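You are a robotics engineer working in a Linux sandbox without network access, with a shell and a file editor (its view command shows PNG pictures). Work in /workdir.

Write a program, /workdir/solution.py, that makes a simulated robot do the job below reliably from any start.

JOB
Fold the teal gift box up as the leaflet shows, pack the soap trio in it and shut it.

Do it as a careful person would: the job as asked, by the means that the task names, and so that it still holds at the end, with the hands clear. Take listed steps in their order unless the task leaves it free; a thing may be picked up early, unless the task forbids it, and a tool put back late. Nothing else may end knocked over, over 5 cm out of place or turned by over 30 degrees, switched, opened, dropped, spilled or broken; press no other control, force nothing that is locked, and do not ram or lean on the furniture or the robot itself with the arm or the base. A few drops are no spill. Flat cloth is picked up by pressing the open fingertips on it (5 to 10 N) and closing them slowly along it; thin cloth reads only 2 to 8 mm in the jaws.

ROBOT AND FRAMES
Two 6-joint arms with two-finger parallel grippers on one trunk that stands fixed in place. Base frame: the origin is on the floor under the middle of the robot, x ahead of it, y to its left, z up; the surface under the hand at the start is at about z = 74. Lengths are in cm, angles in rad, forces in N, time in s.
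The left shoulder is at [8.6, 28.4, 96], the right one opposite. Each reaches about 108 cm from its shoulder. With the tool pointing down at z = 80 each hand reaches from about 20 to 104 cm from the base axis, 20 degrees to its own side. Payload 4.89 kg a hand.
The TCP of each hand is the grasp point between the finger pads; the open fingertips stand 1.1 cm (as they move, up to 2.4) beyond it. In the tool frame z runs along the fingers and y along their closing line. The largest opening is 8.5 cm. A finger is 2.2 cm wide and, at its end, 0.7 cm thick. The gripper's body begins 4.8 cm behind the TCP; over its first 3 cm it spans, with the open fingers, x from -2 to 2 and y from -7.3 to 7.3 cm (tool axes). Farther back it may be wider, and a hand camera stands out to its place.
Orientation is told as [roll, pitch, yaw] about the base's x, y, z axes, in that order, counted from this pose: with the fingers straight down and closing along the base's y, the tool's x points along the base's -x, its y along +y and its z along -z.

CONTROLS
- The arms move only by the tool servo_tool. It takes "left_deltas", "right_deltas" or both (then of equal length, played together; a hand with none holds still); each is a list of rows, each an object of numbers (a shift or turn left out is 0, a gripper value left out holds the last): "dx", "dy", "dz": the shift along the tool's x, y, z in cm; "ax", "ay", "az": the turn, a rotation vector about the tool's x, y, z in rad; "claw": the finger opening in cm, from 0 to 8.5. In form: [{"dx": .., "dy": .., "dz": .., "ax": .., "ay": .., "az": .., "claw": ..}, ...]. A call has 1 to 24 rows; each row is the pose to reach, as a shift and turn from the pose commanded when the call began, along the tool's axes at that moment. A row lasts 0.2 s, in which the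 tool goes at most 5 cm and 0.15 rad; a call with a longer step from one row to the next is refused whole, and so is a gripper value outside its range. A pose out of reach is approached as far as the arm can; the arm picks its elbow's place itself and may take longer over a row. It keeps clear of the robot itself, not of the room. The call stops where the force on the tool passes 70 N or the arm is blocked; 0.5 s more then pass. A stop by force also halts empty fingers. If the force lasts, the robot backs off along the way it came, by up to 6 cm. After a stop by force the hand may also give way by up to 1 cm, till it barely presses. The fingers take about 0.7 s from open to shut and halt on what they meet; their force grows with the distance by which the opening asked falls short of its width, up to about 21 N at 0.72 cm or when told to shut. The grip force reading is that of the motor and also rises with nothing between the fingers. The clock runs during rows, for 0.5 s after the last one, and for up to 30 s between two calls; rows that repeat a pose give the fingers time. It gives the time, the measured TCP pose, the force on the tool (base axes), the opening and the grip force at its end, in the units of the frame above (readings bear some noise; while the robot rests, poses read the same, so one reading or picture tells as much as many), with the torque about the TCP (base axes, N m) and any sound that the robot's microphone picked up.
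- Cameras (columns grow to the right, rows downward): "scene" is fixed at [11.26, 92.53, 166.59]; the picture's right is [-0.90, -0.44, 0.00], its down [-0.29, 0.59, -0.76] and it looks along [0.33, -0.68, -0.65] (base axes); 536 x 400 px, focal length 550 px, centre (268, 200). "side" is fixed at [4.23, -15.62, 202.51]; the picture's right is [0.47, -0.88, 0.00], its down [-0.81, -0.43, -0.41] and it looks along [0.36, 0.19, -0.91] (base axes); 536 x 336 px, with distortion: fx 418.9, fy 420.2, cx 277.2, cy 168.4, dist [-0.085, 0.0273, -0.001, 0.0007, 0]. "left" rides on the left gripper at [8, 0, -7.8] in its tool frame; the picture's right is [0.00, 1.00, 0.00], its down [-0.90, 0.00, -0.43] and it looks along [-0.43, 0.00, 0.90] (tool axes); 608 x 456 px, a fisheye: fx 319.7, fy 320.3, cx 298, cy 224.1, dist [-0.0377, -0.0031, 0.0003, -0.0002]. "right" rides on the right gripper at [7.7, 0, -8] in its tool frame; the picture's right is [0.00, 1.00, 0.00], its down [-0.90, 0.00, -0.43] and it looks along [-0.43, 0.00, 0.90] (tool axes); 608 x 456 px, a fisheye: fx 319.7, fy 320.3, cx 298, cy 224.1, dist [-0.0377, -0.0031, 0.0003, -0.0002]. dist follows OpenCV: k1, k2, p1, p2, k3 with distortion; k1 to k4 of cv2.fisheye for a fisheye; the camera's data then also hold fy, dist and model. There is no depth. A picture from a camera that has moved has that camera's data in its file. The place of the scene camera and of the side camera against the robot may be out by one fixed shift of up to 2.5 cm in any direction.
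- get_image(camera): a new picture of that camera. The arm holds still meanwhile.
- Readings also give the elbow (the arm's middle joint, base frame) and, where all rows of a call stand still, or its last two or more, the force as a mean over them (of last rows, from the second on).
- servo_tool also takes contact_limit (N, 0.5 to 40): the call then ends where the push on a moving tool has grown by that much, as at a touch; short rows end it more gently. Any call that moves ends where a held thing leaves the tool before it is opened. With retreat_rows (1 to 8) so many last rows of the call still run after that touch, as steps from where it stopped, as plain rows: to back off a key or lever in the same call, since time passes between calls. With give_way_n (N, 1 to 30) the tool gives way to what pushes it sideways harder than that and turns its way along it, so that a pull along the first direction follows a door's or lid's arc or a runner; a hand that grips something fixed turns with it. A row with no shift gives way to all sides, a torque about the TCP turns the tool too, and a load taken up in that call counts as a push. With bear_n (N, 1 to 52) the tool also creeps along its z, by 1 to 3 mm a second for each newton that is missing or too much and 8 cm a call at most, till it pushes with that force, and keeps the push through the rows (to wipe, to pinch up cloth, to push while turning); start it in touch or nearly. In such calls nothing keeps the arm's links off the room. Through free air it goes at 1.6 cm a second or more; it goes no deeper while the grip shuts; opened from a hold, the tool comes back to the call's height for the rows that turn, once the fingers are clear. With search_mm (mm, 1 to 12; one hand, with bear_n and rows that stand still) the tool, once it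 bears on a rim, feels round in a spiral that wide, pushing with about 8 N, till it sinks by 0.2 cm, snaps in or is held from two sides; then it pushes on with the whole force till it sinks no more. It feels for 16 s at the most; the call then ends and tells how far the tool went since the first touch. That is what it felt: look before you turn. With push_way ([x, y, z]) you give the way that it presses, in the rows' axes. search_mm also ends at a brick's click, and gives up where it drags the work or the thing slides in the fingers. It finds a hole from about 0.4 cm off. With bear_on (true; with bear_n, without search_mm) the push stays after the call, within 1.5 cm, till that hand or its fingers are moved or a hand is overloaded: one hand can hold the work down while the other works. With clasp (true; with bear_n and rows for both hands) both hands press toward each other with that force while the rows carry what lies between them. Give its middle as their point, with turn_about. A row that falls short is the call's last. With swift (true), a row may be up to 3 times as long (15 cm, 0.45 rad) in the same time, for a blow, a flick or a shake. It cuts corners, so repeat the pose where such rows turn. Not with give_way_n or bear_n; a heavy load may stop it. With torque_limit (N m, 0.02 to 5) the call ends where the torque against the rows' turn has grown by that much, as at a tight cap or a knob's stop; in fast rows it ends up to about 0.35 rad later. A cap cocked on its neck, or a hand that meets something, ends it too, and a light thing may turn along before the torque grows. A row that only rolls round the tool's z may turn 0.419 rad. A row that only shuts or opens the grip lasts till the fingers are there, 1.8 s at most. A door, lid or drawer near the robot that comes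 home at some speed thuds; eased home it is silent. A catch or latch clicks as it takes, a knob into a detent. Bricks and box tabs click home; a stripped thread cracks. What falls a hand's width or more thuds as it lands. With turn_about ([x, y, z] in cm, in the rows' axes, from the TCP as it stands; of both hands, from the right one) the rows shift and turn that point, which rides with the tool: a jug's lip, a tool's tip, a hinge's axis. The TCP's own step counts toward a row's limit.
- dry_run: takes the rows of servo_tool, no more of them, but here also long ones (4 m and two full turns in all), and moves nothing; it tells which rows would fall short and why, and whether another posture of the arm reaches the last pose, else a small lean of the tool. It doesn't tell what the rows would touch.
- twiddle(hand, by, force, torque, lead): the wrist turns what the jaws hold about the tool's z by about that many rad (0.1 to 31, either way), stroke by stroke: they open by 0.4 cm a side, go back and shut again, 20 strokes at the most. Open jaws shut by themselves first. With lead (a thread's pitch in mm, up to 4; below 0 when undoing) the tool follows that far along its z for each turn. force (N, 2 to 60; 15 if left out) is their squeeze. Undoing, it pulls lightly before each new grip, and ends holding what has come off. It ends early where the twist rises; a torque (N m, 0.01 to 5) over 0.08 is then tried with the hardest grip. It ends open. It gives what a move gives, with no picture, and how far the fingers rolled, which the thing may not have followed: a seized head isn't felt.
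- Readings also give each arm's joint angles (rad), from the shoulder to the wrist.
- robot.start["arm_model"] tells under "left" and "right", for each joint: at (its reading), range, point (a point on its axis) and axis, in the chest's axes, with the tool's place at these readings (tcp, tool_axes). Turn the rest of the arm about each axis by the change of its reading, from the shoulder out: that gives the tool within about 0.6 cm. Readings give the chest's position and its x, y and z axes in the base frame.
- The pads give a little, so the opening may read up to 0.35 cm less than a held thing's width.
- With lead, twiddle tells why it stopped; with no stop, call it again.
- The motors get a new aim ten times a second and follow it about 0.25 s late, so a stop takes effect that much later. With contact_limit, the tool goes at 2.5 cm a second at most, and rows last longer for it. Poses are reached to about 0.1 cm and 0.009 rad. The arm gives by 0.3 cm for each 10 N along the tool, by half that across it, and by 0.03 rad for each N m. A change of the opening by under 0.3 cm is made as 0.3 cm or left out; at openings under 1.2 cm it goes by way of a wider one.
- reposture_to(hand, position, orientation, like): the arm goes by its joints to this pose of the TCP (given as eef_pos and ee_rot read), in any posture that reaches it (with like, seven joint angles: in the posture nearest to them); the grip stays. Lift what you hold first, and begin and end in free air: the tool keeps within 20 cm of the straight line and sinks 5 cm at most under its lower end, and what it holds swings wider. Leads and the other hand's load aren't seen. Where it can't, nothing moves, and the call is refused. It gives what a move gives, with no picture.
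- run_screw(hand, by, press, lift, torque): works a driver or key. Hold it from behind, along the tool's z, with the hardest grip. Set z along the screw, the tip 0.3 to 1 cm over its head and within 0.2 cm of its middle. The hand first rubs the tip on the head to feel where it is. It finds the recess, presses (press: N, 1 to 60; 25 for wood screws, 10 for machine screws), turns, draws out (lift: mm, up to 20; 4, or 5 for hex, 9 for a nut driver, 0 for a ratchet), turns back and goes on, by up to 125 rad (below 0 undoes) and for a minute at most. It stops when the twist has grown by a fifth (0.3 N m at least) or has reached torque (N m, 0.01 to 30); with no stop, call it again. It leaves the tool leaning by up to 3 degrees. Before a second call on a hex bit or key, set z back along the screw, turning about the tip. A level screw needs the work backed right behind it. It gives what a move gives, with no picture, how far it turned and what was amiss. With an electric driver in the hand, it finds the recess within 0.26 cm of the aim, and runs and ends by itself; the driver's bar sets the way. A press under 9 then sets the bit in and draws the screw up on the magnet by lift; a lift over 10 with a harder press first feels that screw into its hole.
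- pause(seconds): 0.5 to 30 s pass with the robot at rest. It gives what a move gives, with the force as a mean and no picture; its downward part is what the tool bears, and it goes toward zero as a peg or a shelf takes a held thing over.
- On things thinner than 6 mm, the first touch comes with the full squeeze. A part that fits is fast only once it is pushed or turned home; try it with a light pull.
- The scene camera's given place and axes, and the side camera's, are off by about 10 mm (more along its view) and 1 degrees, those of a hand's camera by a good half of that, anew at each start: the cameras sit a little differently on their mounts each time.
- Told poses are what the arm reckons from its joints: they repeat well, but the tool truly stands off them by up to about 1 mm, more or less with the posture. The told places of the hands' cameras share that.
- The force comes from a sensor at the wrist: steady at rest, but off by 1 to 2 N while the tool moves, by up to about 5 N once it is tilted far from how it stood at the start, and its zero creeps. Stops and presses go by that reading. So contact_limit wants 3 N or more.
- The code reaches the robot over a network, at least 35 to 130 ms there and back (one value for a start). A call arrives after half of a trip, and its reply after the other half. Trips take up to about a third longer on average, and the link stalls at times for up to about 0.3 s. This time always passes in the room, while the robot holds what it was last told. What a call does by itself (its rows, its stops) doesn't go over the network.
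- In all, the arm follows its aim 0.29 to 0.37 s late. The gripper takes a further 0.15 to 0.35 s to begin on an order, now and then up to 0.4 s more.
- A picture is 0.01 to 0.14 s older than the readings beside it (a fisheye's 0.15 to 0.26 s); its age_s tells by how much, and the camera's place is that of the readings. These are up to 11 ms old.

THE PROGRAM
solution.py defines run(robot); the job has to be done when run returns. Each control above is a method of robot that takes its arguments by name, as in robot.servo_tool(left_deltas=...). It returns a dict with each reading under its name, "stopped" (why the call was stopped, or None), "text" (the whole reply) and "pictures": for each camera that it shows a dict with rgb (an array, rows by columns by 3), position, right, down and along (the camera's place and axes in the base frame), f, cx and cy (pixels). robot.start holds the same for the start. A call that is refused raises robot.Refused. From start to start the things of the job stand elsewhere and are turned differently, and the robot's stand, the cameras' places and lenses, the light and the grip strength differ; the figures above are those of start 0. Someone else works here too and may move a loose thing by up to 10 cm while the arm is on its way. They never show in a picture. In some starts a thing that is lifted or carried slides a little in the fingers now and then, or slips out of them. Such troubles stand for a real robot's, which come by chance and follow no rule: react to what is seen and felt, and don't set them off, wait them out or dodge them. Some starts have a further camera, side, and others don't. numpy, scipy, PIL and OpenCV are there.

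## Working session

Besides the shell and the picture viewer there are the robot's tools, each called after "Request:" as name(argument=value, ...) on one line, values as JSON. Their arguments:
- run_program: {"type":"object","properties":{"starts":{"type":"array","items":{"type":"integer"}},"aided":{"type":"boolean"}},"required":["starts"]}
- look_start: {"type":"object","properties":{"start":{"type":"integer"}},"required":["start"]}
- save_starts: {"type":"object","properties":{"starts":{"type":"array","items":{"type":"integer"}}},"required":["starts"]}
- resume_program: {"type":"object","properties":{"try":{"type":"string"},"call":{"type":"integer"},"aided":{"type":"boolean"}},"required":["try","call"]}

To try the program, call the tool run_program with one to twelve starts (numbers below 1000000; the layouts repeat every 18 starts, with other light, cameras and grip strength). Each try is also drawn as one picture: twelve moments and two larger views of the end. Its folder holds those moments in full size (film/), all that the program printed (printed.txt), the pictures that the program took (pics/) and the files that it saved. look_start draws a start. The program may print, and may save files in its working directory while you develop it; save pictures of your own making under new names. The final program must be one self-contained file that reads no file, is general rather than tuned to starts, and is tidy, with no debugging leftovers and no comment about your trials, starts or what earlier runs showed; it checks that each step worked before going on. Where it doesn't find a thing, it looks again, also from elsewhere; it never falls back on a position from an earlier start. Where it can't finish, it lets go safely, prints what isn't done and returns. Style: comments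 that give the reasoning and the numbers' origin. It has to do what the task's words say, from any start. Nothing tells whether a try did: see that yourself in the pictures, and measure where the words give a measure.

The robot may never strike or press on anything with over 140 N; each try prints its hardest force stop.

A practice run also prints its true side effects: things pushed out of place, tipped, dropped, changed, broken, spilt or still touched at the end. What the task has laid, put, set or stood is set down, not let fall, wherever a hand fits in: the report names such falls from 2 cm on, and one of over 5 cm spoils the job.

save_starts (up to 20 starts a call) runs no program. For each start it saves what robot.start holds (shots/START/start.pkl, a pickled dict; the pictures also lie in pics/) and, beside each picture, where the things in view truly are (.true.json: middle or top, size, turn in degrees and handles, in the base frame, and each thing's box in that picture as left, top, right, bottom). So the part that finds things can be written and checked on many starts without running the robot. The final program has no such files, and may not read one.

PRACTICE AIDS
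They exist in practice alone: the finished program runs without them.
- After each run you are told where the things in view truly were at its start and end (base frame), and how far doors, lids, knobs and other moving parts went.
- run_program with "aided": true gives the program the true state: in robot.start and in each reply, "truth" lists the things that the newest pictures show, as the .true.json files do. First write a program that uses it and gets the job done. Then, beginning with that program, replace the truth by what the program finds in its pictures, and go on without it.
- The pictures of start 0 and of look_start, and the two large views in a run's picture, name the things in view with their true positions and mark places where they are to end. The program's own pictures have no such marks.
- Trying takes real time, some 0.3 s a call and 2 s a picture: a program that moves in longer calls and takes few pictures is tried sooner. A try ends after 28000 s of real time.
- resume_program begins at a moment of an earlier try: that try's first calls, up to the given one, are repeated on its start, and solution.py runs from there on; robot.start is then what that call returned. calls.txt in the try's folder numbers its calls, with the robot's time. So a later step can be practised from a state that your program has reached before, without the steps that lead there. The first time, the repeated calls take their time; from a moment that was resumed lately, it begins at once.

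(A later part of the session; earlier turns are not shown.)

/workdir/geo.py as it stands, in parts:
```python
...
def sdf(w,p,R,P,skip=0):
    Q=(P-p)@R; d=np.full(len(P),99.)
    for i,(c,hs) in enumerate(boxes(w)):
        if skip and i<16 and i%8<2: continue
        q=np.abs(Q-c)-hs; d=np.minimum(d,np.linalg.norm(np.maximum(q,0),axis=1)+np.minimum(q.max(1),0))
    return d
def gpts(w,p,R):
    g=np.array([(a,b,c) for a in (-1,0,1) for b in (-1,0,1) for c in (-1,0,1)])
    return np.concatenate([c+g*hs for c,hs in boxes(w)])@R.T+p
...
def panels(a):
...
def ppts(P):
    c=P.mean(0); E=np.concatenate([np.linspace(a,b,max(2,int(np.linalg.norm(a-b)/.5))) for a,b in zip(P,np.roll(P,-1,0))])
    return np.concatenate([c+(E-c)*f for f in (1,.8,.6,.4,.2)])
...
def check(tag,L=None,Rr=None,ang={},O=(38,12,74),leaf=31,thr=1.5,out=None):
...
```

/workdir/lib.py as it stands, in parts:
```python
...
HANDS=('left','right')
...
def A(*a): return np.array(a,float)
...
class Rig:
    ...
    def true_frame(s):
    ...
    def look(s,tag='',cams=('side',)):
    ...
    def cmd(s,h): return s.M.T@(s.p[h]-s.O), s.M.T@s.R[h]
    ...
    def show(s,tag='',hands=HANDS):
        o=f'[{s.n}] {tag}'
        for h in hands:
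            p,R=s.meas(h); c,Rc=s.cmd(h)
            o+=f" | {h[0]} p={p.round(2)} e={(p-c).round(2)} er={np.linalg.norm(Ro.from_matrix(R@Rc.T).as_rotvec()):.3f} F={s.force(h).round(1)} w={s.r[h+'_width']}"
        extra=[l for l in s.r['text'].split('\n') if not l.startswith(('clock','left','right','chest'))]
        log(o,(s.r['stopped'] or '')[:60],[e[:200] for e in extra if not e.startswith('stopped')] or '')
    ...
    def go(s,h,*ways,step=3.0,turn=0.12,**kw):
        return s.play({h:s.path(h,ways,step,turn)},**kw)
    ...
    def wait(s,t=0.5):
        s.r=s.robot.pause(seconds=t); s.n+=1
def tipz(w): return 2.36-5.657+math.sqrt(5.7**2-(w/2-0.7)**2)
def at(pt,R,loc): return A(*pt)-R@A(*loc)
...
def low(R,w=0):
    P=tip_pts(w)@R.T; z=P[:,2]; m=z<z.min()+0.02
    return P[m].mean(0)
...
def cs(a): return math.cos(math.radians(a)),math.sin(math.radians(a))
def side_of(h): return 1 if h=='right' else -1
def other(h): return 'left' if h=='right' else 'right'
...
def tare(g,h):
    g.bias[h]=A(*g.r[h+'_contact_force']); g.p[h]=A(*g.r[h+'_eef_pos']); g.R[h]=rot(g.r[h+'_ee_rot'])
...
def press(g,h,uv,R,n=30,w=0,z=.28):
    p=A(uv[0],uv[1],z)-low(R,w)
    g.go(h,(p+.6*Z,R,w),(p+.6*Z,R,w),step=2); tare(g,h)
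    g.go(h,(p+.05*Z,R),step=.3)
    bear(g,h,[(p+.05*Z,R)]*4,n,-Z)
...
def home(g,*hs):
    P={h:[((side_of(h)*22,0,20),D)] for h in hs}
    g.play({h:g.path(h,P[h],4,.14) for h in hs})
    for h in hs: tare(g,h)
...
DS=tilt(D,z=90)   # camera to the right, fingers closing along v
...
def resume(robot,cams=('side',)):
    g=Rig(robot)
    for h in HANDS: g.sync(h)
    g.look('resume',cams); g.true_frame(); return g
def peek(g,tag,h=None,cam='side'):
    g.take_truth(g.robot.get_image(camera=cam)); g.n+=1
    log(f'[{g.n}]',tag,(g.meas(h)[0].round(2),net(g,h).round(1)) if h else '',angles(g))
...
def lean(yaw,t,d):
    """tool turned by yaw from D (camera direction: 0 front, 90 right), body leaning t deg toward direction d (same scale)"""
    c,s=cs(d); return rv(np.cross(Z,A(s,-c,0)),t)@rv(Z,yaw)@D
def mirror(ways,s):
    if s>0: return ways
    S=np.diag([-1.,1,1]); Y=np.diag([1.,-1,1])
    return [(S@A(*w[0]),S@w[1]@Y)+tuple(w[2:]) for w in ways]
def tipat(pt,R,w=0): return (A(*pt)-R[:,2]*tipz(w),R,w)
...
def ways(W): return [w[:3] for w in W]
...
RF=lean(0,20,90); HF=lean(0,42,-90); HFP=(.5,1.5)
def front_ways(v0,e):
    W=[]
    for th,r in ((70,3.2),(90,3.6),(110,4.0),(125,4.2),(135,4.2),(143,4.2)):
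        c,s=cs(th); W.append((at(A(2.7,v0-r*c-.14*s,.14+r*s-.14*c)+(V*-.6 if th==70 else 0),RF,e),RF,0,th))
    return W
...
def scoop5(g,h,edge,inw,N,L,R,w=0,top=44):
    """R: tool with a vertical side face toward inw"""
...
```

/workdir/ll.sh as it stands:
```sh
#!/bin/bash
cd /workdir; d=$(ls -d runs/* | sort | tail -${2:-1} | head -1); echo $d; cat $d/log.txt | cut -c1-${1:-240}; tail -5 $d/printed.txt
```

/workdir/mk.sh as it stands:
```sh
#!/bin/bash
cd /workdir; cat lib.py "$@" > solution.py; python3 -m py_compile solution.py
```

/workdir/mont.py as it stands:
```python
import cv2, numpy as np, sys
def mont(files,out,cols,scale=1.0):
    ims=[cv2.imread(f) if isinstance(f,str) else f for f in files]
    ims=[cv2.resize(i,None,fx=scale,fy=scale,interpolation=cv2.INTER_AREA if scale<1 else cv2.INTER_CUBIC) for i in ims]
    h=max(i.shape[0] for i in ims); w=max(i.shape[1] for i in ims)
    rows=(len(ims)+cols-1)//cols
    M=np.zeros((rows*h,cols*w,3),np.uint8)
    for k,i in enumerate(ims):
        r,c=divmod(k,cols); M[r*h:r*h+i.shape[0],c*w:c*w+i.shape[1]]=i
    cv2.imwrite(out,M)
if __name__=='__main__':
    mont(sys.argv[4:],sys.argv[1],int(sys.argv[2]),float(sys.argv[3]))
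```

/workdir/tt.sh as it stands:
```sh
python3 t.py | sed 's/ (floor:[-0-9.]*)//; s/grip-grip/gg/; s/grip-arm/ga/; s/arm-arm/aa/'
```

View /workdir/v/a.png

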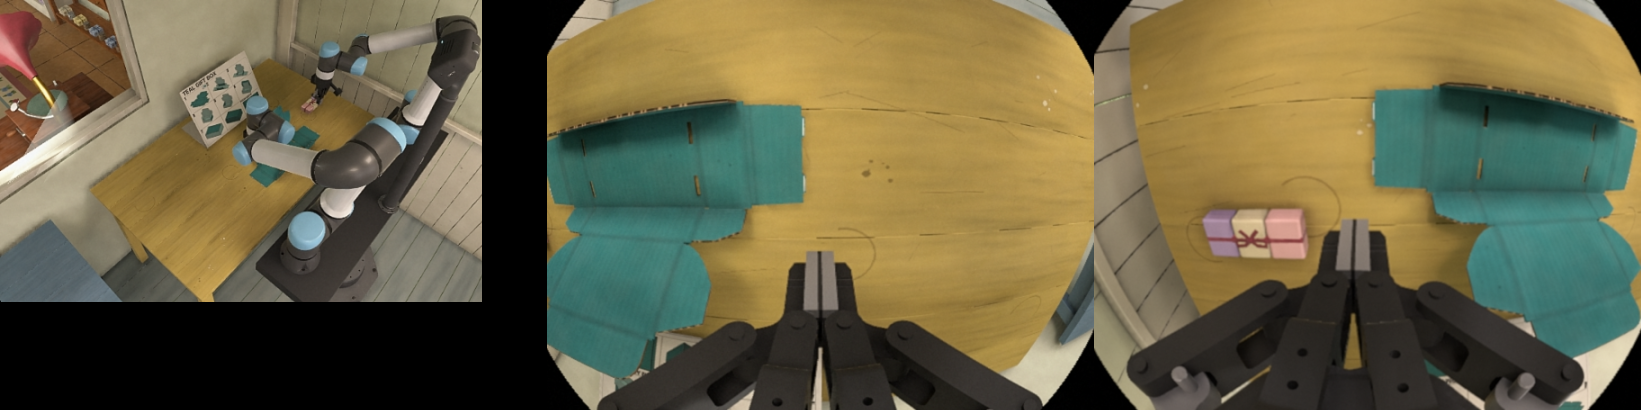

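```bash
cd /workdir && cat >> lib.py <<'EOF'
def HS(h): s=side_of(h); return lean(90*s,35,90*s)
def floor_hold(g,h,n=30,u=2):
    s=side_of(h); R=HS(h); p=A(u*s,0,.28)-low(R)
    g.go(h,(p-R[:,2]*14+2*Z,R,0),(p-R[:,2]*4+2*Z,R),step=4,turn=.14); press(g,h,(u*s,0),R,n)
def floor_leave(g,h):
    p,R=g.cmd(h); g.go(h,(p+2*Z,R),(p-R[:,2]*12+4*Z,R),step=4); tare(g,h)
def ear_ways(sv,wall,top=170):
    """right-hand side; finger tip round the ear's hinge"""
    W=[]; z=1.9; H=A(8.99,sv*(5.64+(z+.5)*cs(wall)[0]/cs(wall)[1]),z)
    for ph in (-25,0,30,60,90,120,145,top):
        c,s=cs(ph); r=np.interp(ph,(0,60,120),(4.1,3.6,3.4)); d=A(c,-sv*s,0); n=A(s,sv*c,0)
        f=lambda *v:np.interp(ph,(0,90,170),v)
        R=D if sv<0 else lean(f(120,80,0),f(45,33,22),f(120,80,0))
        off=1.1*abs(R[:,0]@n)+1.2*abs(R[:,1]@n)+.14
        W.append(tipat(H+r*d+off*n,R)+(ph,))
    return W
def do_ear(g,h,sv,wall):
    s=side_of(h); W=mirror(ways(ear_ways(sv,wall)),s); p,R,_=W[0]
    g.go(h,(p-R[:,2]*9+A(s*2,0,0),R,0),W[0],step=4,turn=.14); tare(g,h)
    g.go(h,*W[1:5],step=1.2); peek(g,'ear 90',h,other(h))
    g.go(h,*W[5:],step=1.2); peek(g,'ear top',h,other(h)); g.wait(3)
    p,R,_=W[-1]; q=p+A(-s*1.5,-sv*2.6,0)
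    g.go(h,(q,R),(q-R[:,2]*8,R),(q-R[:,2]*8+A(s*10,0,1),R),step=3); peek(g,'ear rest',h,other(h))
def lead(u,z,w,R=D):
    """right hand, closing along u: the inner finger's pad at u, tips at z"""
    return (A(u+w/2,0,z+tipz(w)),R,w)
def side_ways():
    W=[tipat((14.5,0,9),DS),tipat((11.8,0,9),DS),tipat((11.8,0,9),D),lead(11.8,9,6)]
    W+=[lead(u,z,6) for u,z in ((9.5,9.2),(7.5,8.9),(6,7.6),(5,5.9),(4.9,4.4))]
    W+=[lead(5.1,3.6,4.6),lead(5.4,2.2,4.2),lead(6.2,1.2,3.3),lead(7.4,.9,2.1),lead(8.5,.9,.95)]
    return W
def do_side(g,h):
    s=side_of(h); R=mirror([(Z,DS)],s)[0][1]
    g.go(h,((s*24,0,14),R,0),step=4,turn=.14)
    e,E=scoop5(g,h,(s*20.35,0),-U*s,11,11.03,R,top=48); peek(g,'scooped',h,other(h))
    for k,w in enumerate(mirror(side_ways(),s)):
        g.go(h,w,step=.8); peek(g,'side %d'%k,h,other(h)); g.show('',[h])
EOF
cat > t.py <<'EOF'
from geo import *
def hp(uv,R,w=0): return (A(*uv,.28)-low(R,w),R,w)
SH=hp((-2,0),HS('left'))
for sv in (-1,1):
  for p,R,w,ph in ear_ways(sv,73 if sv>0 else 80):
    check(f'ear {sv} {ph}',L=SH,Rr=(p,R,w),ang={'F':80,'B':73,('RFe' if sv<0 else 'RBe'):max(ph,0),('RFe' if sv>0 else 'RBe'):(88 if sv<0 else 0)},O=(42,4,74),leaf=30)
E=dict(F=80,B=73,LFe=90,RFe=90,LBe=90,RBe=90,Lo=90,Lt=90,Li=90)
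for w,a in zip(side_ways(),[(65,0,0),(83,0,0),(83,0,0),(83,0,0),(90,5,5),(90,30,10),(90,45,20),(90,60,30),(90,80,30),(90,90,30),(90,90,40),(90,90,60),(90,90,75),(90,90,90)]):
    check('side',L=SH,Rr=w,ang=dict(E,Ro=a[0],Rt=a[1],Ri=a[2]),O=(42,4,74),leaf=30)
EOF
./tt.sh
```

```text
ear -1 -25: l[ F:1.1 lid:1.3 Lw:1.3] r[ F:1.3 RFe:1.5] gg 8.9 ga 12.2 aa 16.1
ear -1 0: l[ F:1.1 lid:1.3 Lw:1.3] r[ F:1.0 RFe:0.9 (RFe:-0.4)] gg 9.0 ga 12.5 aa 16.4
ear -1 30: l[ F:1.1 lid:1.3 Lw:1.3] r[ F:1.1 RFe:0.8 (RFe:-0.2)] gg 8.8 ga 12.2 aa 16.0
ear -1 60: l[ F:1.1 lid:1.3 Lw:1.3] r[ F:1.3 RFe:0.7 (RFe:-0.2)] gg 7.8 ga 11.1 aa 14.8
ear -1 90: l[ F:1.1 lid:1.3 Lw:1.3] r[ RFe:0.6 (RFe:-0.1)] gg 5.8 ga 9.2 aa 12.7
ear -1 120: l[ F:1.1 lid:1.3 Lw:1.3] r[ RFe:0.7 (RFe:-0.1)] gg 4.3 ga 7.7 aa 11.2
ear -1 145: l[ F:1.1 lid:1.3 Lw:1.3] r[ RFe:1.0 (RFe:0.1)] gg 2.7 ga 6.3 aa 9.7
ear -1 170: l[ F:1.1 lid:1.3 Lw:1.3] r[ F:1.1 RFe:1.1 (RFe:-0.0)] gg 1.4 ga 5.3 aa 8.7
ear 1 -25: l[ F:1.1 lid:1.3 Lw:1.3] r[ table:1.9] gg 14.2 ga 21.5 aa 26.7
ear 1 0: l[ F:1.1 lid:1.3 Lw:1.3] r[ (RBe:-0.0) table:1.9] gg 14.3 ga 21.8 aa 27.1
ear 1 30: l[ F:1.1 lid:1.3 Lw:1.3] r[ (RBe:0.2) table:2.9] gg 13.4 ga 21.3 aa 25.8
ear 1 60: l[ F:1.1 lid:1.3 Lw:1.3] r[ (RBe:0.3)] gg 11.7 ga 19.4 aa 23.5
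ear 1 90: l[ F:1.1 lid:1.3 Lw:1.3] r[ (RBe:0.1) Rw:1.1] gg 9.6 ga 16.2 aa 20.5
ear 1 120: l[ F:1.1 lid:1.3 Lw:1.3] r[ (RBe:0.1)] gg 7.5 ga 12.3 aa 16.2
ear 1 145: l[ F:1.1 lid:1.3 Lw:1.3] r[ (RBe:-0.0)] gg 4.2 ga 8.2 aa 12.0
ear 1 170: l[ F:1.1 lid:1.3 Lw:1.3] r[ (RBe:-0.0)] gg 1.4 ga 4.6 aa 8.1
side: l[ F:1.1 lid:1.3 Lw:1.3 Lt:1.4 Li:1.4] r[ (Ri:-0.7)] gg 12.4 ga 15.3 aa 18.7
side: l[ F:1.1 lid:1.3 Lw:1.3 Lt:1.4 Li:1.4] r[ (Ri:-0.1)] gg 10.1 ga 12.7 aa 16.3
side: l[ F:1.1 lid:1.3 Lw:1.3 Lt:1.4 Li:1.4] r[ (Ri:-0.3)] gg 9.1 ga 12.0 aa 16.3
side: l[ F:1.1 lid:1.3 Lw:1.3 Lt:1.4 Li:1.4] r[ (Ri:-0.3)] gg 10.5 ga 13.8 aa 18.8
side: l[ F:1.1 lid:1.3 Lw:1.3 Lt:1.4 Li:1.4] r[ (Ri:-0.5)] gg 8.4 ga 11.6 aa 16.8
side: l[ F:1.1 lid:1.3 Lw:1.3 Lt:1.4 Li:1.4] r[ (Ri:0.0)] gg 6.4 ga 9.6 aa 14.9
side: l[ F:1.1 lid:1.3 Lw:1.3 Lt:1.4 Li:1.4] r[ (Ri:-0.1)] gg 4.5 ga 7.9 aa 13.0
side: l[ F:1.1 lid:1.3 Lw:1.3 Lt:1.4 Li:1.4] r[ (Ri:-0.0)] gg 3.1 ga 6.6 aa 11.3
side: l[ F:1.1 lid:1.3 Lw:1.3 Lt:1.4 Li:1.4] r[ (Ri:0.1)] gg 2.6 ga 6.4 aa 10.7
side: l[ F:1.1 lid:1.3 Lw:1.3 Lt:1.4 Li:1.4] r[ (Ro:0.2) (Rt:0.2) (Ri:0.0)] gg 2.3 ga 6.1 aa 10.1
side: l[ F:1.1 lid:1.3 Lw:1.3 Lt:1.4 Li:1.4] r[ Ro:0.9 (Ro:0.1) Rt:0.9 (Rt:0.1) Ri:1.2 (Ri:-0.3)] gg 2.4 ga 6.3 aa 9.8
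side: l[ F:1.1 lid:1.3 Lw:1.3 Lt:1.4 Li:1.4] r[ RFe:0.9 RBe:0.7 Ro:0.0 (Ro:0.0) Rt:0.0 (Rt:0.0) Ri:0.7 (Ri:-0.0)] gg 2.9 ga 6.6 aa 10.0
side: l[ F:1.1 lid:1.3 Lw:1.3 Lt:1.4 Li:1.4] r[ RFe:0.7 RBe:0.5 Ro:0.0 (Ro:0.0) Rt:0.0 (Rt:0.0) Ri:0.7 (Ri:-0.1)] gg 3.6 ga 7.1 aa 10.6
side: l[ F:1.1 lid:1.3 Lw:1.3 Lt:1.4 Li:1.4] r[ RFe:0.7 RBe:0.5 Ro:-0.0 (Ro:-0.0) Rt:-0.0 (Rt:-0.0) Ri:-0.0 (Ri:-0.0)] gg 4.3 ga 7.6 aa 11.1
```

```bash
cd /workdir && cat > e1.py <<'EOF'
def run(robot):
    g=resume(robot,('left','right'))
    for h in HANDS:
        floor_hold(g,other(h),30,3); g.show('hold',[other(h)])
        do_ear(g,h,1,73); do_ear(g,h,-1,80)
        floor_leave(g,other(h)); home(g,*HANDS); g.look('ears',('left','right')); g.true_frame()
    floor_hold(g,'left'); do_side(g,'right')
    p,R=g.cmd('right'); g.go('right',(p,R,3),(p,R,3),(p+8*Z,R)); floor_leave(g,'left'); home(g,*HANDS); g.look('side',('left','right'))
EOF
./mk.sh e1.py
```

```text
(no output)
```

Request:
resume_program(try="029_start1", call=101, aided=true)

```text
start 1: the program ran to its end; ended at 308 s after 95 calls; force stops 0; side effects: none; picture: runs/030_start1/film.png
truly, at the start (base frame, cm): teal gift box middle [39.3, 22.1, 74.1], turned -88.0 degrees; soap trio middle [49.3, -8.7, 75.4], turned -147.0 degrees; teal gift box inside top [39.7, 22.1, 74.3], turned -88.0 degrees; teal gift box right lid wing middle [56.1, 12.5, 74.1], turned to 0.0 degrees (shut 90.0, open 0.0); teal gift box right back ear middle [47.8, 10.9, 74.1], turned to 0.0 degrees (shut 90.0, open 0.0); leaflet middle [81.5, 4.7, 87.3], turned -91.0 degrees; teal gift box left lid wing middle [55.5, 32.7, 74.1], turned to 0.0 degrees (shut 90.0, open 0.0); teal gift box left back ear middle [47.1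, 33.8, 74.1], turned to 0.0 degrees (shut 90.0, open 0.0); teal gift box left inner wall middle [38.8, 40.0, 74.1], turned to 0.0 degrees (shut 90.0, open 0.0); teal gift box right inner wall middle [39.8, 4.2, 74.1], turned to 0.0 degrees (shut 90.0, open 0.0); teal gift box right wall top middle [39.7, 7.2, 74.1], turned to 0.0 degrees (shut 90.0, open 0.0); teal gift box left wall top middle [38.8, 37.1, 74.1], turned to 0.0 degrees (shut 90.0, open 0.0); teal gift box right outer wall middle [39.6, 10.1, 74.1], turned to -0.0 degrees (shut 90.0, open 0.0); teal gift box left outer wall middle [38.9, 34.1, 74.1], turned to -0.0 degrees (shut 90.0, open 0.0); teal gift box lid middle [55.7, 22.6, 74.1], turned to -0.0 degrees (shut 90.0, open 0.0); teal gift box back wall middle [47.6, 22.4, 74.1], turned to -0.0 degrees (shut 90.0, open 0.0)
truly, at the end (base frame, cm): teal gift box middle [42.0, 4.1, 74.1], turned -91.0 degrees; soap trio middle [52.1, -31.1, 75.4], turned -90.0 degrees; teal gift box inside top [42.4, 4.1, 74.3], turned -91.0 degrees; teal gift box right inner wall middle [41.9, -6.7, 81.2], turned to 51.3 degrees (shut 90.0, open 0.0); teal gift box right wall top middle [41.8, -8.3, 78.9], turned to 23.1 degrees (shut 90.0, open 0.0); teal gift box left lid wing middle [52.1, 14.1, 84.2], turned to 0.4 degrees (shut 90.0, open 0.0); teal gift box right lid wing middle [51.9, -6.2, 84.2], turned to 0.1 degrees (shut 90.0, open 0.0); teal gift box left inner wall middle [42.2, 22.0, 74.2], turned to 0.0 degrees (shut 90.0, open 0.0); teal gift box left wall top middle [42.2, 19.0, 74.2], turned to -0.0 degrees (shut 90.0, open 0.0); teal gift box right outer wall middle [41.9, -6.8, 76.4], turned to 55.5 degrees (shut 90.0, open 0.0); teal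 gift box left front ear middle [37.7, 12.9, 77.5], turned to 95.5 degrees (shut 90.0, open 0.0); teal gift box left back ear middle [46.5, 12.7, 77.4], turned to 97.3 degrees (shut 90.0, open 0.0); teal gift box right back ear middle [46.3, -5.1, 77.5], turned to 87.6 degrees (shut 90.0, open 0.0); teal gift box right front ear middle [37.5, -5.0, 77.5], turned to 87.5 degrees (shut 90.0, open 0.0); teal gift box left outer wall middle [42.1, 16.1, 74.2], turned to 0.0 degrees (shut 90.0, open 0.0); teal gift box tuck flap middle [54.7, 3.9, 91.3], turned to 6.4 degrees (shut 90.0, open 0.0)
truly, parts that move: teal gift box right lid wing turns from 90 (shut) to 0 (open) degrees: 0 at the start, 0 to 0.1 on the way, 0.1 at the end; teal gift box right back ear turns from 90 (shut) to 0 (open) degrees: 0 at the start, -1.1 to 165.1 on the way, 87.6 at the end; teal gift box left lid wing turns from 90 (shut) to 0 (open) degrees: 0 at the start, 0 to 0.4 on the way, 0.4 at the end; teal gift box left back ear turns from 90 (shut) to 0 (open) degrees: 0 at the start, -1.1 to 167.4 on the way, 97.3 at the end; teal gift box left inner wall turns from 90 (shut) to 0 (open) degrees: 0 at the start, 0 to 0 on the way, 0 at the end; teal gift box right inner wall turns from 90 (shut) to 0 (open) degrees: 0 at the start, 0 to 98.4 on the way, 51.3 at the end; teal gift box right wall top turns from 90 (shut) to 0 (open) degrees: 0 at the start, 0 to 48.6 on the way, 23.1 at the end; teal gift box left wall top turns from 90 (shut) to 0 (open) degrees: 0 at the start, 0 to 0 on the way, -0 at the end
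```

```bash
cd /workdir && ./ll.sh 200 | sed 's/array//g'
```

```text
runs/030_start1
[2] LOOK resume: ([41.9, 3.7, 74.1], -91.0, 0) LFe=-1 RFe=-1 LBe=-1 RBe=-1 Lo=0 Lt=-0 Li=0 Ro=0 Rt=0 Ri=0 Lw=0 Rw=0 tuck=6
[6] hold | r p=[ 3.46 -0.04  2.79] e=[ 0.24 -0.09  0.72] er=0.013 F=[ 2.9 -5.5 27.1] w=0.0  
[9] ear 90 (([-11.5 ,   2.62,   3.89]), ([-1. , -0.6,  0.4])) F=82 B=80 LFe=-1 RFe=-1 LBe=88 RBe=-1 lid=1
[11] ear top (([-5.9 ,  3.59,  4.02]), ([ 1.5, -1.1,  0.4])) F=82 B=67 LFe=-1 RFe=-1 LBe=167 RBe=-1 lid=1
[14] ear rest (([-14.39,  -2.08,  12.47]), ([ 1.2,  0. , -0.6])) F=82 B=67 LFe=-1 RFe=-1 LBe=97 RBe=-1 lid=1
[17] ear 90 (([-10.35,  -2.53,   4.33]), ([-1.5, -0.3,  0.2])) F=92 B=67 LFe=93 RFe=-1 LBe=97 RBe=-1 lid=1
[19] ear top (([-5.92, -3.98,  4.29]), ([-0.8,  0.5, -0.6])) F=75 B=67 LFe=167 RFe=-1 LBe=97 RBe=-1 lid=1
[22] ear rest (([-14.41,  -1.49,  13.34]), ([-0.3,  0.1, -0.3])) F=75 B=67 LFe=96 RFe=-1 LBe=97 RBe=-1 lid=1
[26] LOOK ears: ([41.9, 3.7, 74.1], -91.0, 0) LFe=96 RFe=-1 LBe=97 RBe=-1 Lo=0 Lt=-0 Li=0 Ro=0 Rt=0 Ri=0 Lw=0 Rw=0 tuck=6
[30] hold | l p=[-3.45  0.01  2.81] e=[-0.21 -0.07  0.72] er=0.013 F=[-1.3 -4.8 30. ] w=0.0  
[33] ear 90 (([11.5 ,  2.61,  3.9 ]), ([0.5, 0.8, 0.7])) F=75 B=81 LFe=96 RFe=-1 LBe=97 RBe=89 lid=1
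[35] ear top (([5.82, 3.48, 4.14]), ([-1.1, -0.6,  2.3])) F=75 B=67 LFe=96 RFe=-1 LBe=97 RBe=165 lid=1
[38] ear rest (([14.39, -2.05, 12.5 ]), ([-1.6, -0. ,  1.6])) F=75 B=67 LFe=96 RFe=-1 LBe=97 RBe=95 lid=1
[41] ear 90 (([10.31, -2.61,  4.31]), ([ 1.8, -1. , -0.3])) F=92 B=67 LFe=96 RFe=95 LBe=97 RBe=95 lid=1
[43] ear top (([ 5.91, -4.05,  4.34]), ([ 0.1,  0.5, -0.8])) F=75 B=67 LFe=96 RFe=168 LBe=97 RBe=95 lid=1
[46] ear rest (([14.35, -1.51, 13.3 ]), ([ 0.3, -0.4,  0.4])) F=75 B=67 LFe=96 RFe=96 LBe=97 RBe=95 lid=1
[50] LOOK ears: ([41.9, 3.7, 74.1], -91.0, 0) LFe=96 RFe=96 LBe=97 RBe=95 Lo=0 Lt=-0 Li=0 Ro=0 Rt=0 Ri=0 Lw=0 Rw=0 tuck=6
 edge at -0.11 z 0.02 0.04 [8.5 0.2 9.3]
  scooped [-4.15 -0.07  8.14] [ 1.8 -0.2 -0.2]
[62] scooped (([17.41, -0.01, 10.54]), ([ 1.8, -0.2, -0.2])) F=75 B=67 LFe=96 RFe=96 LBe=97 RBe=95 Ro=35 Rt=19 Ri=12 lid=1
[64] side 0 (([14.3 , -0.08, 11.33]), ([1.6, 0.3, 0.3])) F=75 B=67 LFe=96 RFe=96 LBe=97 RBe=95 Ro=56 Rt=18 Ri=10 lid=1
[64]  | r p=[14.3  -0.08 11.33] e=[-0.2  -0.08 -0.03] er=0.005 F=[1.7 0.1 0.4] w=0.0  
[66] side 1 (([11.61, -0.11, 11.29]), ([ 1. ,  0.2, -0.2])) F=75 B=67 LFe=96 RFe=96 LBe=97 RBe=95 Ro=75 Rt=15 Ri=7 lid=1
[66]  | r p=[11.61 -0.11 11.29] e=[-0.19 -0.11 -0.07] er=0.005 F=[ 1.1  0.  -0.1] w=0.0  
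[68] side 2 (([11.6 , -0.09, 11.34]), ([ 1. ,  0.4, -0.2])) F=75 B=67 LFe=96 RFe=96 LBe=97 RBe=95 Ro=78 Rt=12 Ri=4 lid=1
[68]  | r p=[11.6  -0.09 11.34] e=[-0.2  -0.09 -0.02] er=0.008 F=[ 1.1  0.2 -0.1] w=0.0  
[70] side 3 (([14.64, -0.1 , 10.91]), ([ 0.4,  0.1, -0.4])) F=75 B=67 LFe=96 RFe=96 LBe=97 RBe=95 Ro=79 Rt=11 Ri=4 lid=1
[70]  | r p=[14.64 -0.1  10.91] e=[-0.16 -0.1  -0.01] er=0.005 F=[ 0.5 -0.1 -0.3] w=6.04  
[72] side 4 (([12.32, -0.06, 11.06]), ([1. , 0.3, 0.1])) F=75 B=67 LFe=96 RFe=96 LBe=97 RBe=95 Ro=92 Rt=11 Ri=4 lid=1
[72]  | r p=[12.32 -0.06 11.06] e=[-0.18 -0.06 -0.06] er=0.005 F=[1.1 0.1 0.2] w=6.04  
[74] side 5 (([10.32, -0.08, 10.75]), ([2. , 0.4, 0. ])) F=75 B=67 LFe=96 RFe=118 LBe=97 RBe=106 Ro=96 Rt=20 Ri=10 lid=1
[74]  | r p=[10.32 -0.08 10.75] e=[-0.18 -0.08 -0.07] er=0.006 F=[2.1 0.2 0.1] w=6.0  
[76] side 6 (([ 8.83, -0.11,  9.54]), ([0.8, 1.9, 2.6])) F=74 B=67 LFe=96 RFe=124 LBe=97 RBe=112 Ro=98 Rt=37 Ri=13 lid=1
[76]  | r p=[ 8.83 -0.11  9.54] e=[-0.17 -0.11  0.02] er=0.004 F=[0.9 1.7 2.7] w=6.08  
[78] side 7 (([ 7.81, -0.1 ,  7.89]), ([ 0.6, -0.6,  4.3])) F=72 B=68 LFe=96 RFe=128 LBe=97 RBe=118 Ro=99 Rt=49 Ri=27 lid=1
[78]  | r p=[ 7.81 -0.1   7.89] e=[-0.19 -0.1   0.07] er=0.006 F=[ 0.7 -0.8  4.4] w=6.12  
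[80] side 8 (([ 7.63, -0.12,  6.57]), ([-3.3, -0.3,  7.9])) F=71 B=67 LFe=96 RFe=127 LBe=97 RBe=115 Ro=99 Rt=37 Ri=61 lid=1
[80]  | r p=[ 7.63 -0.12  6.57] e=[-0.27 -0.12  0.25] er=0.010 F=[-3.2 -0.5  8. ] w=6.28  
[82] side 9 (([ 6.96, -0.11,  6.34]), ([-4.9, -1.7, 15.2])) F=67 B=66 LFe=96 RFe=110 LBe=97 RBe=100 Ro=94 Rt=19 Ri=87 lid=1
[82]  | r p=[ 6.96 -0.11  6.34] e=[-0.44 -0.11  0.57] er=0.011 F=[-4.8 -1.9 15.3] w=5.12  
[84] side 10 (([ 7.38, -0.04,  5.05]), ([ 5.3, -0.1, 15.5])) F=66 B=66 LFe=96 RFe=98 LBe=97 RBe=95 Ro=92 Rt=14 Ri=96 lid=1
[84]  | r p=[ 7.38 -0.04  5.05] e=[-0.12 -0.04  0.62] er=0.014 F=[ 5.4 -0.3 15.6] w=5.4  
[86] side 11 (([ 7.84, -0.  ,  3.81]), ([4.3, 0.7, 9.8])) F=66 B=66 LFe=96 RFe=94 LBe=97 RBe=94 Ro=90 Rt=18 Ri=94 lid=1
[86]  | r p=[ 7.84 -0.    3.81] e=[-0.01 -0.    0.29] er=0.010 F=[4.4 0.5 9.9] w=4.96  
[88] side 12 (([ 8.16, -0.02,  3.57]), ([-4.3, -0.5,  9.2])) F=66 B=66 LFe=96 RFe=88 LBe=97 RBe=88 Ro=87 Rt=21 Ri=94 lid=1
[88]  | r p=[ 8.16 -0.02  3.57] e=[-0.29 -0.02  0.28] er=0.003 F=[-4.2 -0.7  9.3] w=4.92  
[90] side 13 (([ 8.31, -0.04,  3.74]), ([-2. ,  1.4,  3.2])) F=66 B=66 LFe=96 RFe=88 LBe=97 RBe=88 Ro=86 Rt=28 Ri=84 lid=1
[90]  | r p=[ 8.31 -0.04  3.74] e=[-0.03  0.02  0.1 ] er=0.004 F=[-1.9  1.2  3.3] w=4.84 stopped in row 1 (right hand): the held thing left the tool; 
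[95] LOOK side: ([42.0, 4.1, 74.1], -91.0, 0) LFe=96 RFe=88 LBe=97 RBe=88 Lo=0 Lt=-0 Li=0 Ro=56 Rt=23 Ri=51 Lw=0 Rw=0 tuck=6
```

```bash
cd /workdir && ls runs/030*/pics/*.png | tail -16 | tr '\n' ' '; f=($(ls runs/030*/pics/*.png | tail -16)); python3 - "${f[7]}" "${f[9]}" "${f[12]}" "${f[15]}" <<'EOF'
import sys,cv2
from mont import mont
mont([cv2.imread(f)[:400] for f in sys.argv[1:]],'v/a.png',2,1.0)
EOF
cat > e1.py <<'EOF'
def run(robot):
    g=resume(robot); h='right'
    e=RF.T@low(RF); e[0]=1.1*np.sign(RF[:,0]@V)
    W=ways(front_ways(-5.63,e)); W[-1]=(g.cmd(h)[0],RF,0)
    for T in (0,10,30,60):
        g.go(h,*W[1:],step=1.5); peek(g,'top',h,'left')
        for k in range(T//10): g.wait(10); peek(g,'held',h,'left')
        g.go(h,*W[::-1][1:],(W[0][0]-V,),step=1.5); peek(g,'rest',h,'left')
        for k in range(2): g.wait(15); peek(g,'later',h,'left')
    g.wait(30); g.wait(30); peek(g,'later',h,'left')
    g.go(h,W[2],step=1.5); peek(g,'push',h,'left'); g.go(h,(W[0][0]-V,)); peek(g,'rest',h,'left')
EOF
./mk.sh e1.py
```

```text
runs/030_start1/pics/203_left.png runs/030_start1/pics/205_left.png runs/030_start1/pics/207_left.png runs/030_start1/pics/209_left.png runs/030_start1/pics/211_left.png runs/030_start1/pics/213_left.png runs/030_start1/pics/215_left.png runs/030_start1/pics/218_left.png runs/030_start1/pics/220_left.png runs/030_start1/pics/222_left.png runs/030_start1/pics/224_left.png runs/030_start1/pics/226_left.png runs/030_start1/pics/228_left.png runs/030_start1/pics/230_left.png runs/030_start1/pics/235_left.png runs/030_start1/pics/236_right.png 
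```

View /workdir/v/a.png

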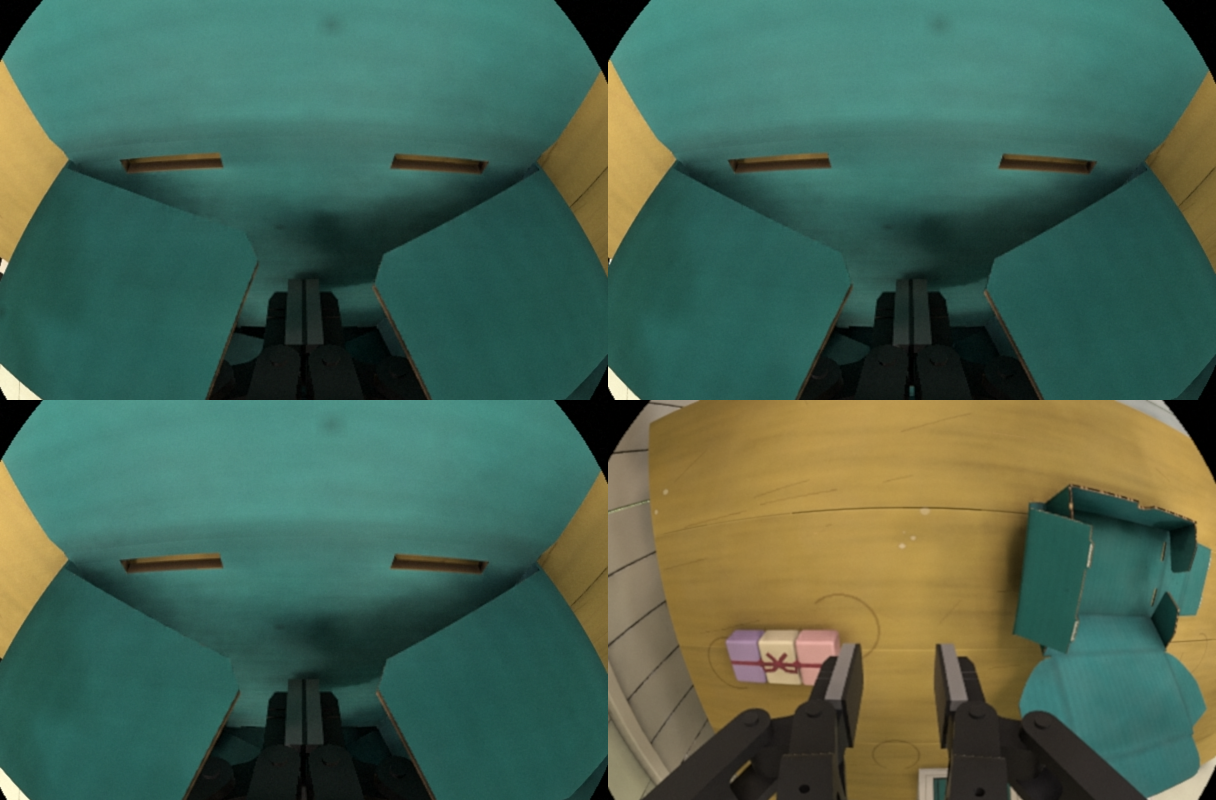

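Request:
resume_program(try="029_start1", call=89, aided=true)

```text
start 1: the program ran to its end; ended at 455 s after 60 calls; force stops 0; side effects: soap box is still touched; picture: runs/031_start1/film.png
truly, at the start (base frame, cm): teal gift box middle [39.3, 22.1, 74.1], turned -88.0 degrees; soap trio middle [49.3, -8.7, 75.4], turned -147.0 degrees; teal gift box inside top [39.7, 22.1, 74.3], turned -88.0 degrees; teal gift box right lid wing middle [56.1, 12.5, 74.1], turned to 0.0 degrees (shut 90.0, open 0.0); teal gift box right back ear middle [47.8, 10.9, 74.1], turned to 0.0 degrees (shut 90.0, open 0.0); leaflet middle [81.5, 4.7, 87.3], turned -91.0 degrees; teal gift box left lid wing middle [55.5, 32.7, 74.1], turned to 0.0 degrees (shut 90.0, open 0.0); teal gift box left back ear middle [47.1, 33.8, 74.1], turned to 0.0 degrees (shut 90.0, open 0.0); teal gift box left inner wall middle [38.8, 40.0, 74.1], turned to 0.0 degrees (shut 90.0, open 0.0); teal gift box right inner wall middle [39.8, 4.2, 74.1], turned to 0.0 degrees (shut 90.0, open 0.0); teal gift box right wall top middle [39.7, 7.2, 74.1], turned to 0.0 degrees (shut 90.0, open 0.0); teal gift box left wall top middle [38.8, 37.1, 74.1], turned to 0.0 degrees (shut 90.0, open 0.0); teal gift box right outer wall middle [39.6, 10.1, 74.1], turned to -0.0 degrees (shut 90.0, open 0.0); teal gift box left outer wall middle [38.9, 34.1, 74.1], turned to -0.0 degrees (shut 90.0, open 0.0); teal gift box lid middle [55.7, 22.6, 74.1], turned to -0.0 degrees (shut 90.0, open 0.0); teal gift box back wall middle [47.6, 22.4, 74.1], turned to -0.0 degrees (shut 90.0, open 0.0)
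truly, at the end (base frame, cm): teal gift box middle [42.0, 3.7, 74.1], turned -90.0 degrees; soap trio middle [52.1, -31.1, 75.4], turned -90.0 degrees; teal gift box inside top [42.4, 3.7, 74.3], turned -90.0 degrees; teal gift box back wall middle [48.5, 3.6, 76.7], turned to 72.7 degrees (shut 90.0, open 0.0); teal gift box front wall middle [36.1, 3.7, 76.8], turned to 84.3 degrees (shut 90.0, open 0.0); teal gift box right front ear middle [36.0, -7.7, 76.7], turned to -0.9 degrees (shut 90.0, open 0.0); teal gift box lid middle [50.8, 3.6, 84.5], turned to 0.5 degrees (shut 90.0, open 0.0); teal gift box left outer wall middle [42.1, 15.7, 74.2], turned to 0.0 degrees (shut 90.0, open 0.0); teal gift box left back ear middle [48.6, 15.1, 76.5], turned to -1.0 degrees (shut 90.0, open 0.0); teal gift box right outer wall middle [41.9, -8.3, 74.1], turned to 0.0 degrees (shut 90.0, open 0.0); teal gift box right back ear middle [48.4, -7.8, 76.5], turned to -1.0 degrees (shut 90.0, open 0.0); teal gift box left front ear middle [36.2, 15.2, 76.7], turned to -0.9 degrees (shut 90.0, open 0.0); teal gift box left lid wing middle [50.9, 13.7, 84.6], turned to 0.4 degrees (shut 90.0, open 0.0); teal gift box left wall top middle [42.2, 18.7, 74.2], turned to -0.0 degrees (shut 90.0, open 0.0); teal gift box right lid wing middle [50.8, -6.5, 84.6], turned to 0.1 degrees (shut 90.0, open 0.0); teal gift box right wall top middle [41.9, -11.3, 74.2], turned to 0.3 degrees (shut 90.0, open 0.0)
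truly, parts that move: teal gift box right lid wing turns from 90 (shut) to 0 (open) degrees: 0 at the start, 0 to 0.1 on the way, 0.1 at the end; teal gift box right back ear turns from 90 (shut) to 0 (open) degrees: 0 at the start, -1.1 to 0 on the way, -1 at the end; teal gift box left lid wing turns from 90 (shut) to 0 (open) degrees: 0 at the start, 0 to 0.4 on the way, 0.4 at the end; teal gift box left back ear turns from 90 (shut) to 0 (open) degrees: 0 at the start, -1.1 to 0 on the way, -1 at the end; teal gift box left inner wall turns from 90 (shut) to 0 (open) degrees: 0 at the start, 0 to 0 on the way, 0 at the end; teal gift box right inner wall turns from 90 (shut) to 0 (open) degrees: 0 at the start, 0 to 0 on the way, 0 at the end; teal gift box right wall top turns from 90 (shut) to 0 (open) degrees: 0 at the start, 0 to 0.3 on the way, 0.3 at the end; teal gift box left wall top turns from 90 (shut) to 0 (open) degrees: 0 at the start, 0 to 0 on the way, -0 at the end
```

```bash
cd /workdir && ./ll.sh 200 | sed 's/array//g; s/B=73.*//'
```

```text
runs/031_start1
[1] LOOK resume: ([41.9, 3.7, 74.1], -91.0, 0) F=140 
[3] top (([ 3.16, -3.66,  5.22]), ([ 2.7, -9.5,  3.7])) F=140 
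[5] rest (([ 3.17, -9.42,  5.33]), ([ 0.6,  0.4, -0.8])) F=75 
[7] later (([ 3.17, -9.42,  5.32]), ([ 0.7,  0.6, -0.8])) F=75 
[9] later (([ 3.17, -9.42,  5.32]), ([ 0.6,  0.7, -0.8])) F=75 
[11] top (([ 3.15, -3.62,  5.2 ]), ([  2.7, -10.2,   3.8])) F=141 
[13] held (([ 3.16, -3.5 ,  5.16]), ([ 1.8, -8.4,  2.8])) F=142 
[15] rest (([ 3.18, -9.43,  5.37]), ([ 0.6,  0.1, -0.6])) F=84 
[17] later (([ 3.18, -9.43,  5.36]), ([ 0.6,  0.2, -0.6])) F=84 
[19] later (([ 3.18, -9.43,  5.36]), ([ 0.5, -0.1, -0.7])) F=84 
[21] top (([ 3.14, -3.55,  5.25]), ([ 2.1, -9.2,  4.6])) F=140 
[23] held (([ 3.16, -3.45,  5.19]), ([ 2. , -7.8,  3.4])) F=141 
[25] held (([ 3.16, -3.44,  5.19]), ([ 1.9, -7.3,  3.3])) F=141 
[27] held (([ 3.16, -3.43,  5.19]), ([ 1.7, -6.9,  3.3])) F=141 
[29] rest (([ 3.17, -9.39,  5.37]), ([ 0.5,  0. , -0.5])) F=84 
[31] later (([ 3.14, -9.4 ,  5.38]), ([ 0.5,  0. , -0.6])) F=84 
[33] later (([ 3.14, -9.4 ,  5.38]), ([ 0.6,  0.2, -0.5])) F=84 
[35] top (([ 3.13, -3.57,  5.22]), ([ 2.6, -9.7,  4.3])) F=140 
[37] held (([ 3.14, -3.49,  5.16]), ([ 2.1, -8.3,  3. ])) F=141 
[39] held (([ 3.13, -3.48,  5.16]), ([ 2.1, -7.7,  2.6])) F=141 
[41] held (([ 3.13, -3.47,  5.16]), ([ 2.1, -7.6,  2.6])) F=141 
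[43] held (([ 3.13, -3.46,  5.16]), ([ 2. , -7.3,  2.6])) F=141 
[45] held (([ 3.13, -3.45,  5.17]), ([ 2. , -7.3,  3. ])) F=141 
[47] held (([ 3.11, -3.43,  5.18]), ([ 1.8, -6.4,  3.1])) F=141 
[49] rest (([ 3.14, -9.4 ,  5.4 ]), ([ 0.7,  0.5, -0.6])) F=84 
[51] later (([ 3.14, -9.42,  5.33]), ([ 0.2,  0.7, -1.1])) F=84 
[53] later (([ 3.14, -9.42,  5.33]), ([ 0.5,  0.6, -0.9])) F=84 
[56] later (([ 3.14, -9.42,  5.33]), ([ 0.4,  0.4, -1.1])) F=84 
[58] push (([ 3.16, -5.41,  6.18]), ([ 0.7, -2.7, -1.5])) F=111 
[60] rest (([ 3.15, -9.36,  5.32]), ([ 0.7,  0.6, -1.2])) F=84 
```

```bash
cd /workdir && cat > t.py <<'EOF'
from geo import *
import itertools
def hp(uv,R,w=0): return (A(*uv,.28)-low(R,w),R,w)
def fw(R,u):
    e=R.T@low(R); e[0]=1.1*np.sign(R[:,0]@V); W=[]
    for th,r in ((44,5.3),(90,3.6),(125,4.2),(143,4.2),(155,4.2)):
        c,s=cs(th); W.append((at(A(u,-5.63-r*c-.14*s,.14+r*s-.14*c),R,e),R,0,th))
    return W
PP=[np.concatenate([ppts(P) for k,P in panels({'F':F,'B':80,'LFe':e,'RFe':e}).items() if k in ('F','B','lid','Lw','LFe','LBe','tuck')]) for F,e in ((90,0),(115,0),(135,0),(145,-10),(155,-40))]
PP=np.concatenate(PP); PP=PP[::2]
res=[]
for t2,u2 in ((20,2.7),(30,2.7)):
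  Rp=lean(0,t2,90); W=fw(Rp,u2); GP=np.concatenate([gpts(0,w[0],w[1]) for w in W])
  for yaw,t,d,u,v in itertools.product((0,-15,-30,-45,-90),(30,40,48),(-90,-80,-70),(-1.5,0),(1.5,2.5,3.5)):
    p,R,w=hp((u,v),lean(yaw,t,d))
    a=sdf(0,p,R,PP).min()-.14; b=sdf(0,p,R,GP).min(); c=gpts(0,p,R)[27*4:27*8,2].min(); c=min(c,gpts(0,p,R)[27*16:,2].min())
    res.append((round(min(a,b,c-1),2),round(a,2),round(b,2),round(c,2),t2,u2,yaw,t,d,u,v))
res.sort(reverse=True)
for r in res[:12]: print(r)
EOF
./tt.sh | sed 's/np.float64//g'
```

```text
((0.6), (0.61), (0.6), (5.11), 30, 2.7, -30, 30, -70, -1.5, 1.5)
((0.45), (0.45), (2.86), (3.97), 30, 2.7, 0, 40, -70, -1.5, 1.5)
((0.45), (0.45), (1.21), (3.97), 20, 2.7, 0, 40, -70, -1.5, 1.5)
((0.32), (0.32), (1.37), (3.97), 30, 2.7, 0, 40, -70, 0, 1.5)
((0.29), (0.29), (1.25), (5.08), 30, 2.7, 0, 30, -70, -1.5, 1.5)
((0.29), (0.29), (1.15), (5.13), 30, 2.7, -15, 30, -70, -1.5, 1.5)
((0.09), (0.09), (2.63), (3.87), 30, 2.7, -15, 40, -70, -1.5, 1.5)
((0.09), (0.09), (1.0), (3.87), 20, 2.7, -15, 40, -70, -1.5, 1.5)
((0.04), (0.04), (0.9), (4.65), 30, 2.7, -45, 30, -70, -1.5, 1.5)
((-0.01), (-0.01), (1.13), (5.17), 30, 2.7, -30, 30, -80, -1.5, 1.5)
((-0.03), (-0.01), (-0.03), (5.17), 30, 2.7, -30, 30, -80, 0, 1.5)
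((-0.04), (-0.04), (0.91), (4.65), 30, 2.7, -45, 30, -70, -1.5, 2.5)
```

```bash
cd /workdir && cat > t.py <<'EOF'
from geo import *
import itertools
def hp(uv,R,w=0): return (A(*uv,.28)-low(R,w),R,w)
E=dict(F=88,B=88,LFe=92,RFe=90,LBe=92,RBe=90)
for name,X in (('first',{}),('second',dict(Lo=90,Lt=90,Li=90))):
  PP=np.concatenate([ppts(P) for k,P in panels(dict(E,**X)).items() if k[0]!='R' and k!='floor' and (X or k not in('Lo','Lt','Li'))])
  res=[]
  W=side_ways(); GP=np.concatenate([gpts(w[2],w[0],w[1]) for w in (W[7],W[8],W[10])])
  for yaw,t,d,u,v in itertools.product((0,-20,-40,-60,-75,-90,-110),(10,18,26,34),(-90,-70,-50),(-1,-3,-5),(1,0,-1,-2)):
    p,R,w=hp((u,v),lean(yaw,t,d))
    a=sdf(0,p,R,PP).min()-.14; b=sdf(0,p,R,GP).min()
    res.append((round(min(a,b-.5),2),round(a,2),round(b,2),yaw,t,d,u,v))
  res.sort(reverse=True); print(name)
  for r in res[:8]: print(r)
EOF
./tt.sh | sed 's/np.float64//g'
```

```text
first
((0.81), (0.81), (1.67), -40, 26, -70, -3, -1)
((0.59), (0.59), (1.8), -40, 26, -90, -3, -2)
((0.57), (0.57), (1.57), -40, 18, -50, -5, -1)
((0.54), (0.54), (1.08), -40, 10, -70, -5, -2)
((0.51), (0.51), (1.34), -40, 26, -70, -3, 0)
((0.5), (0.5), (1.14), -40, 34, -70, -1, -1)
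((0.49), (0.49), (3.09), -40, 34, -70, -3, -1)
((0.49), (0.49), (1.99), -40, 18, -70, -5, -1)
second
((0.4), (0.4), (1.11), -90, 26, -70, -3, 0)
((0.35), (0.35), (3.07), -90, 26, -70, -5, 0)
((0.33), (0.33), (1.76), -90, 18, -90, -5, -1)
((0.32), (0.32), (0.9), -60, 34, -70, -1, 0)
((0.31), (0.31), (3.44), -90, 26, -90, -5, -1)
((0.3), (0.3), (1.46), -90, 26, -90, -3, -1)
((0.3), (0.3), (1.28), -75, 18, -70, -5, -1)
((0.3), (0.3), (0.95), -60, 26, -70, -3, 0)
```

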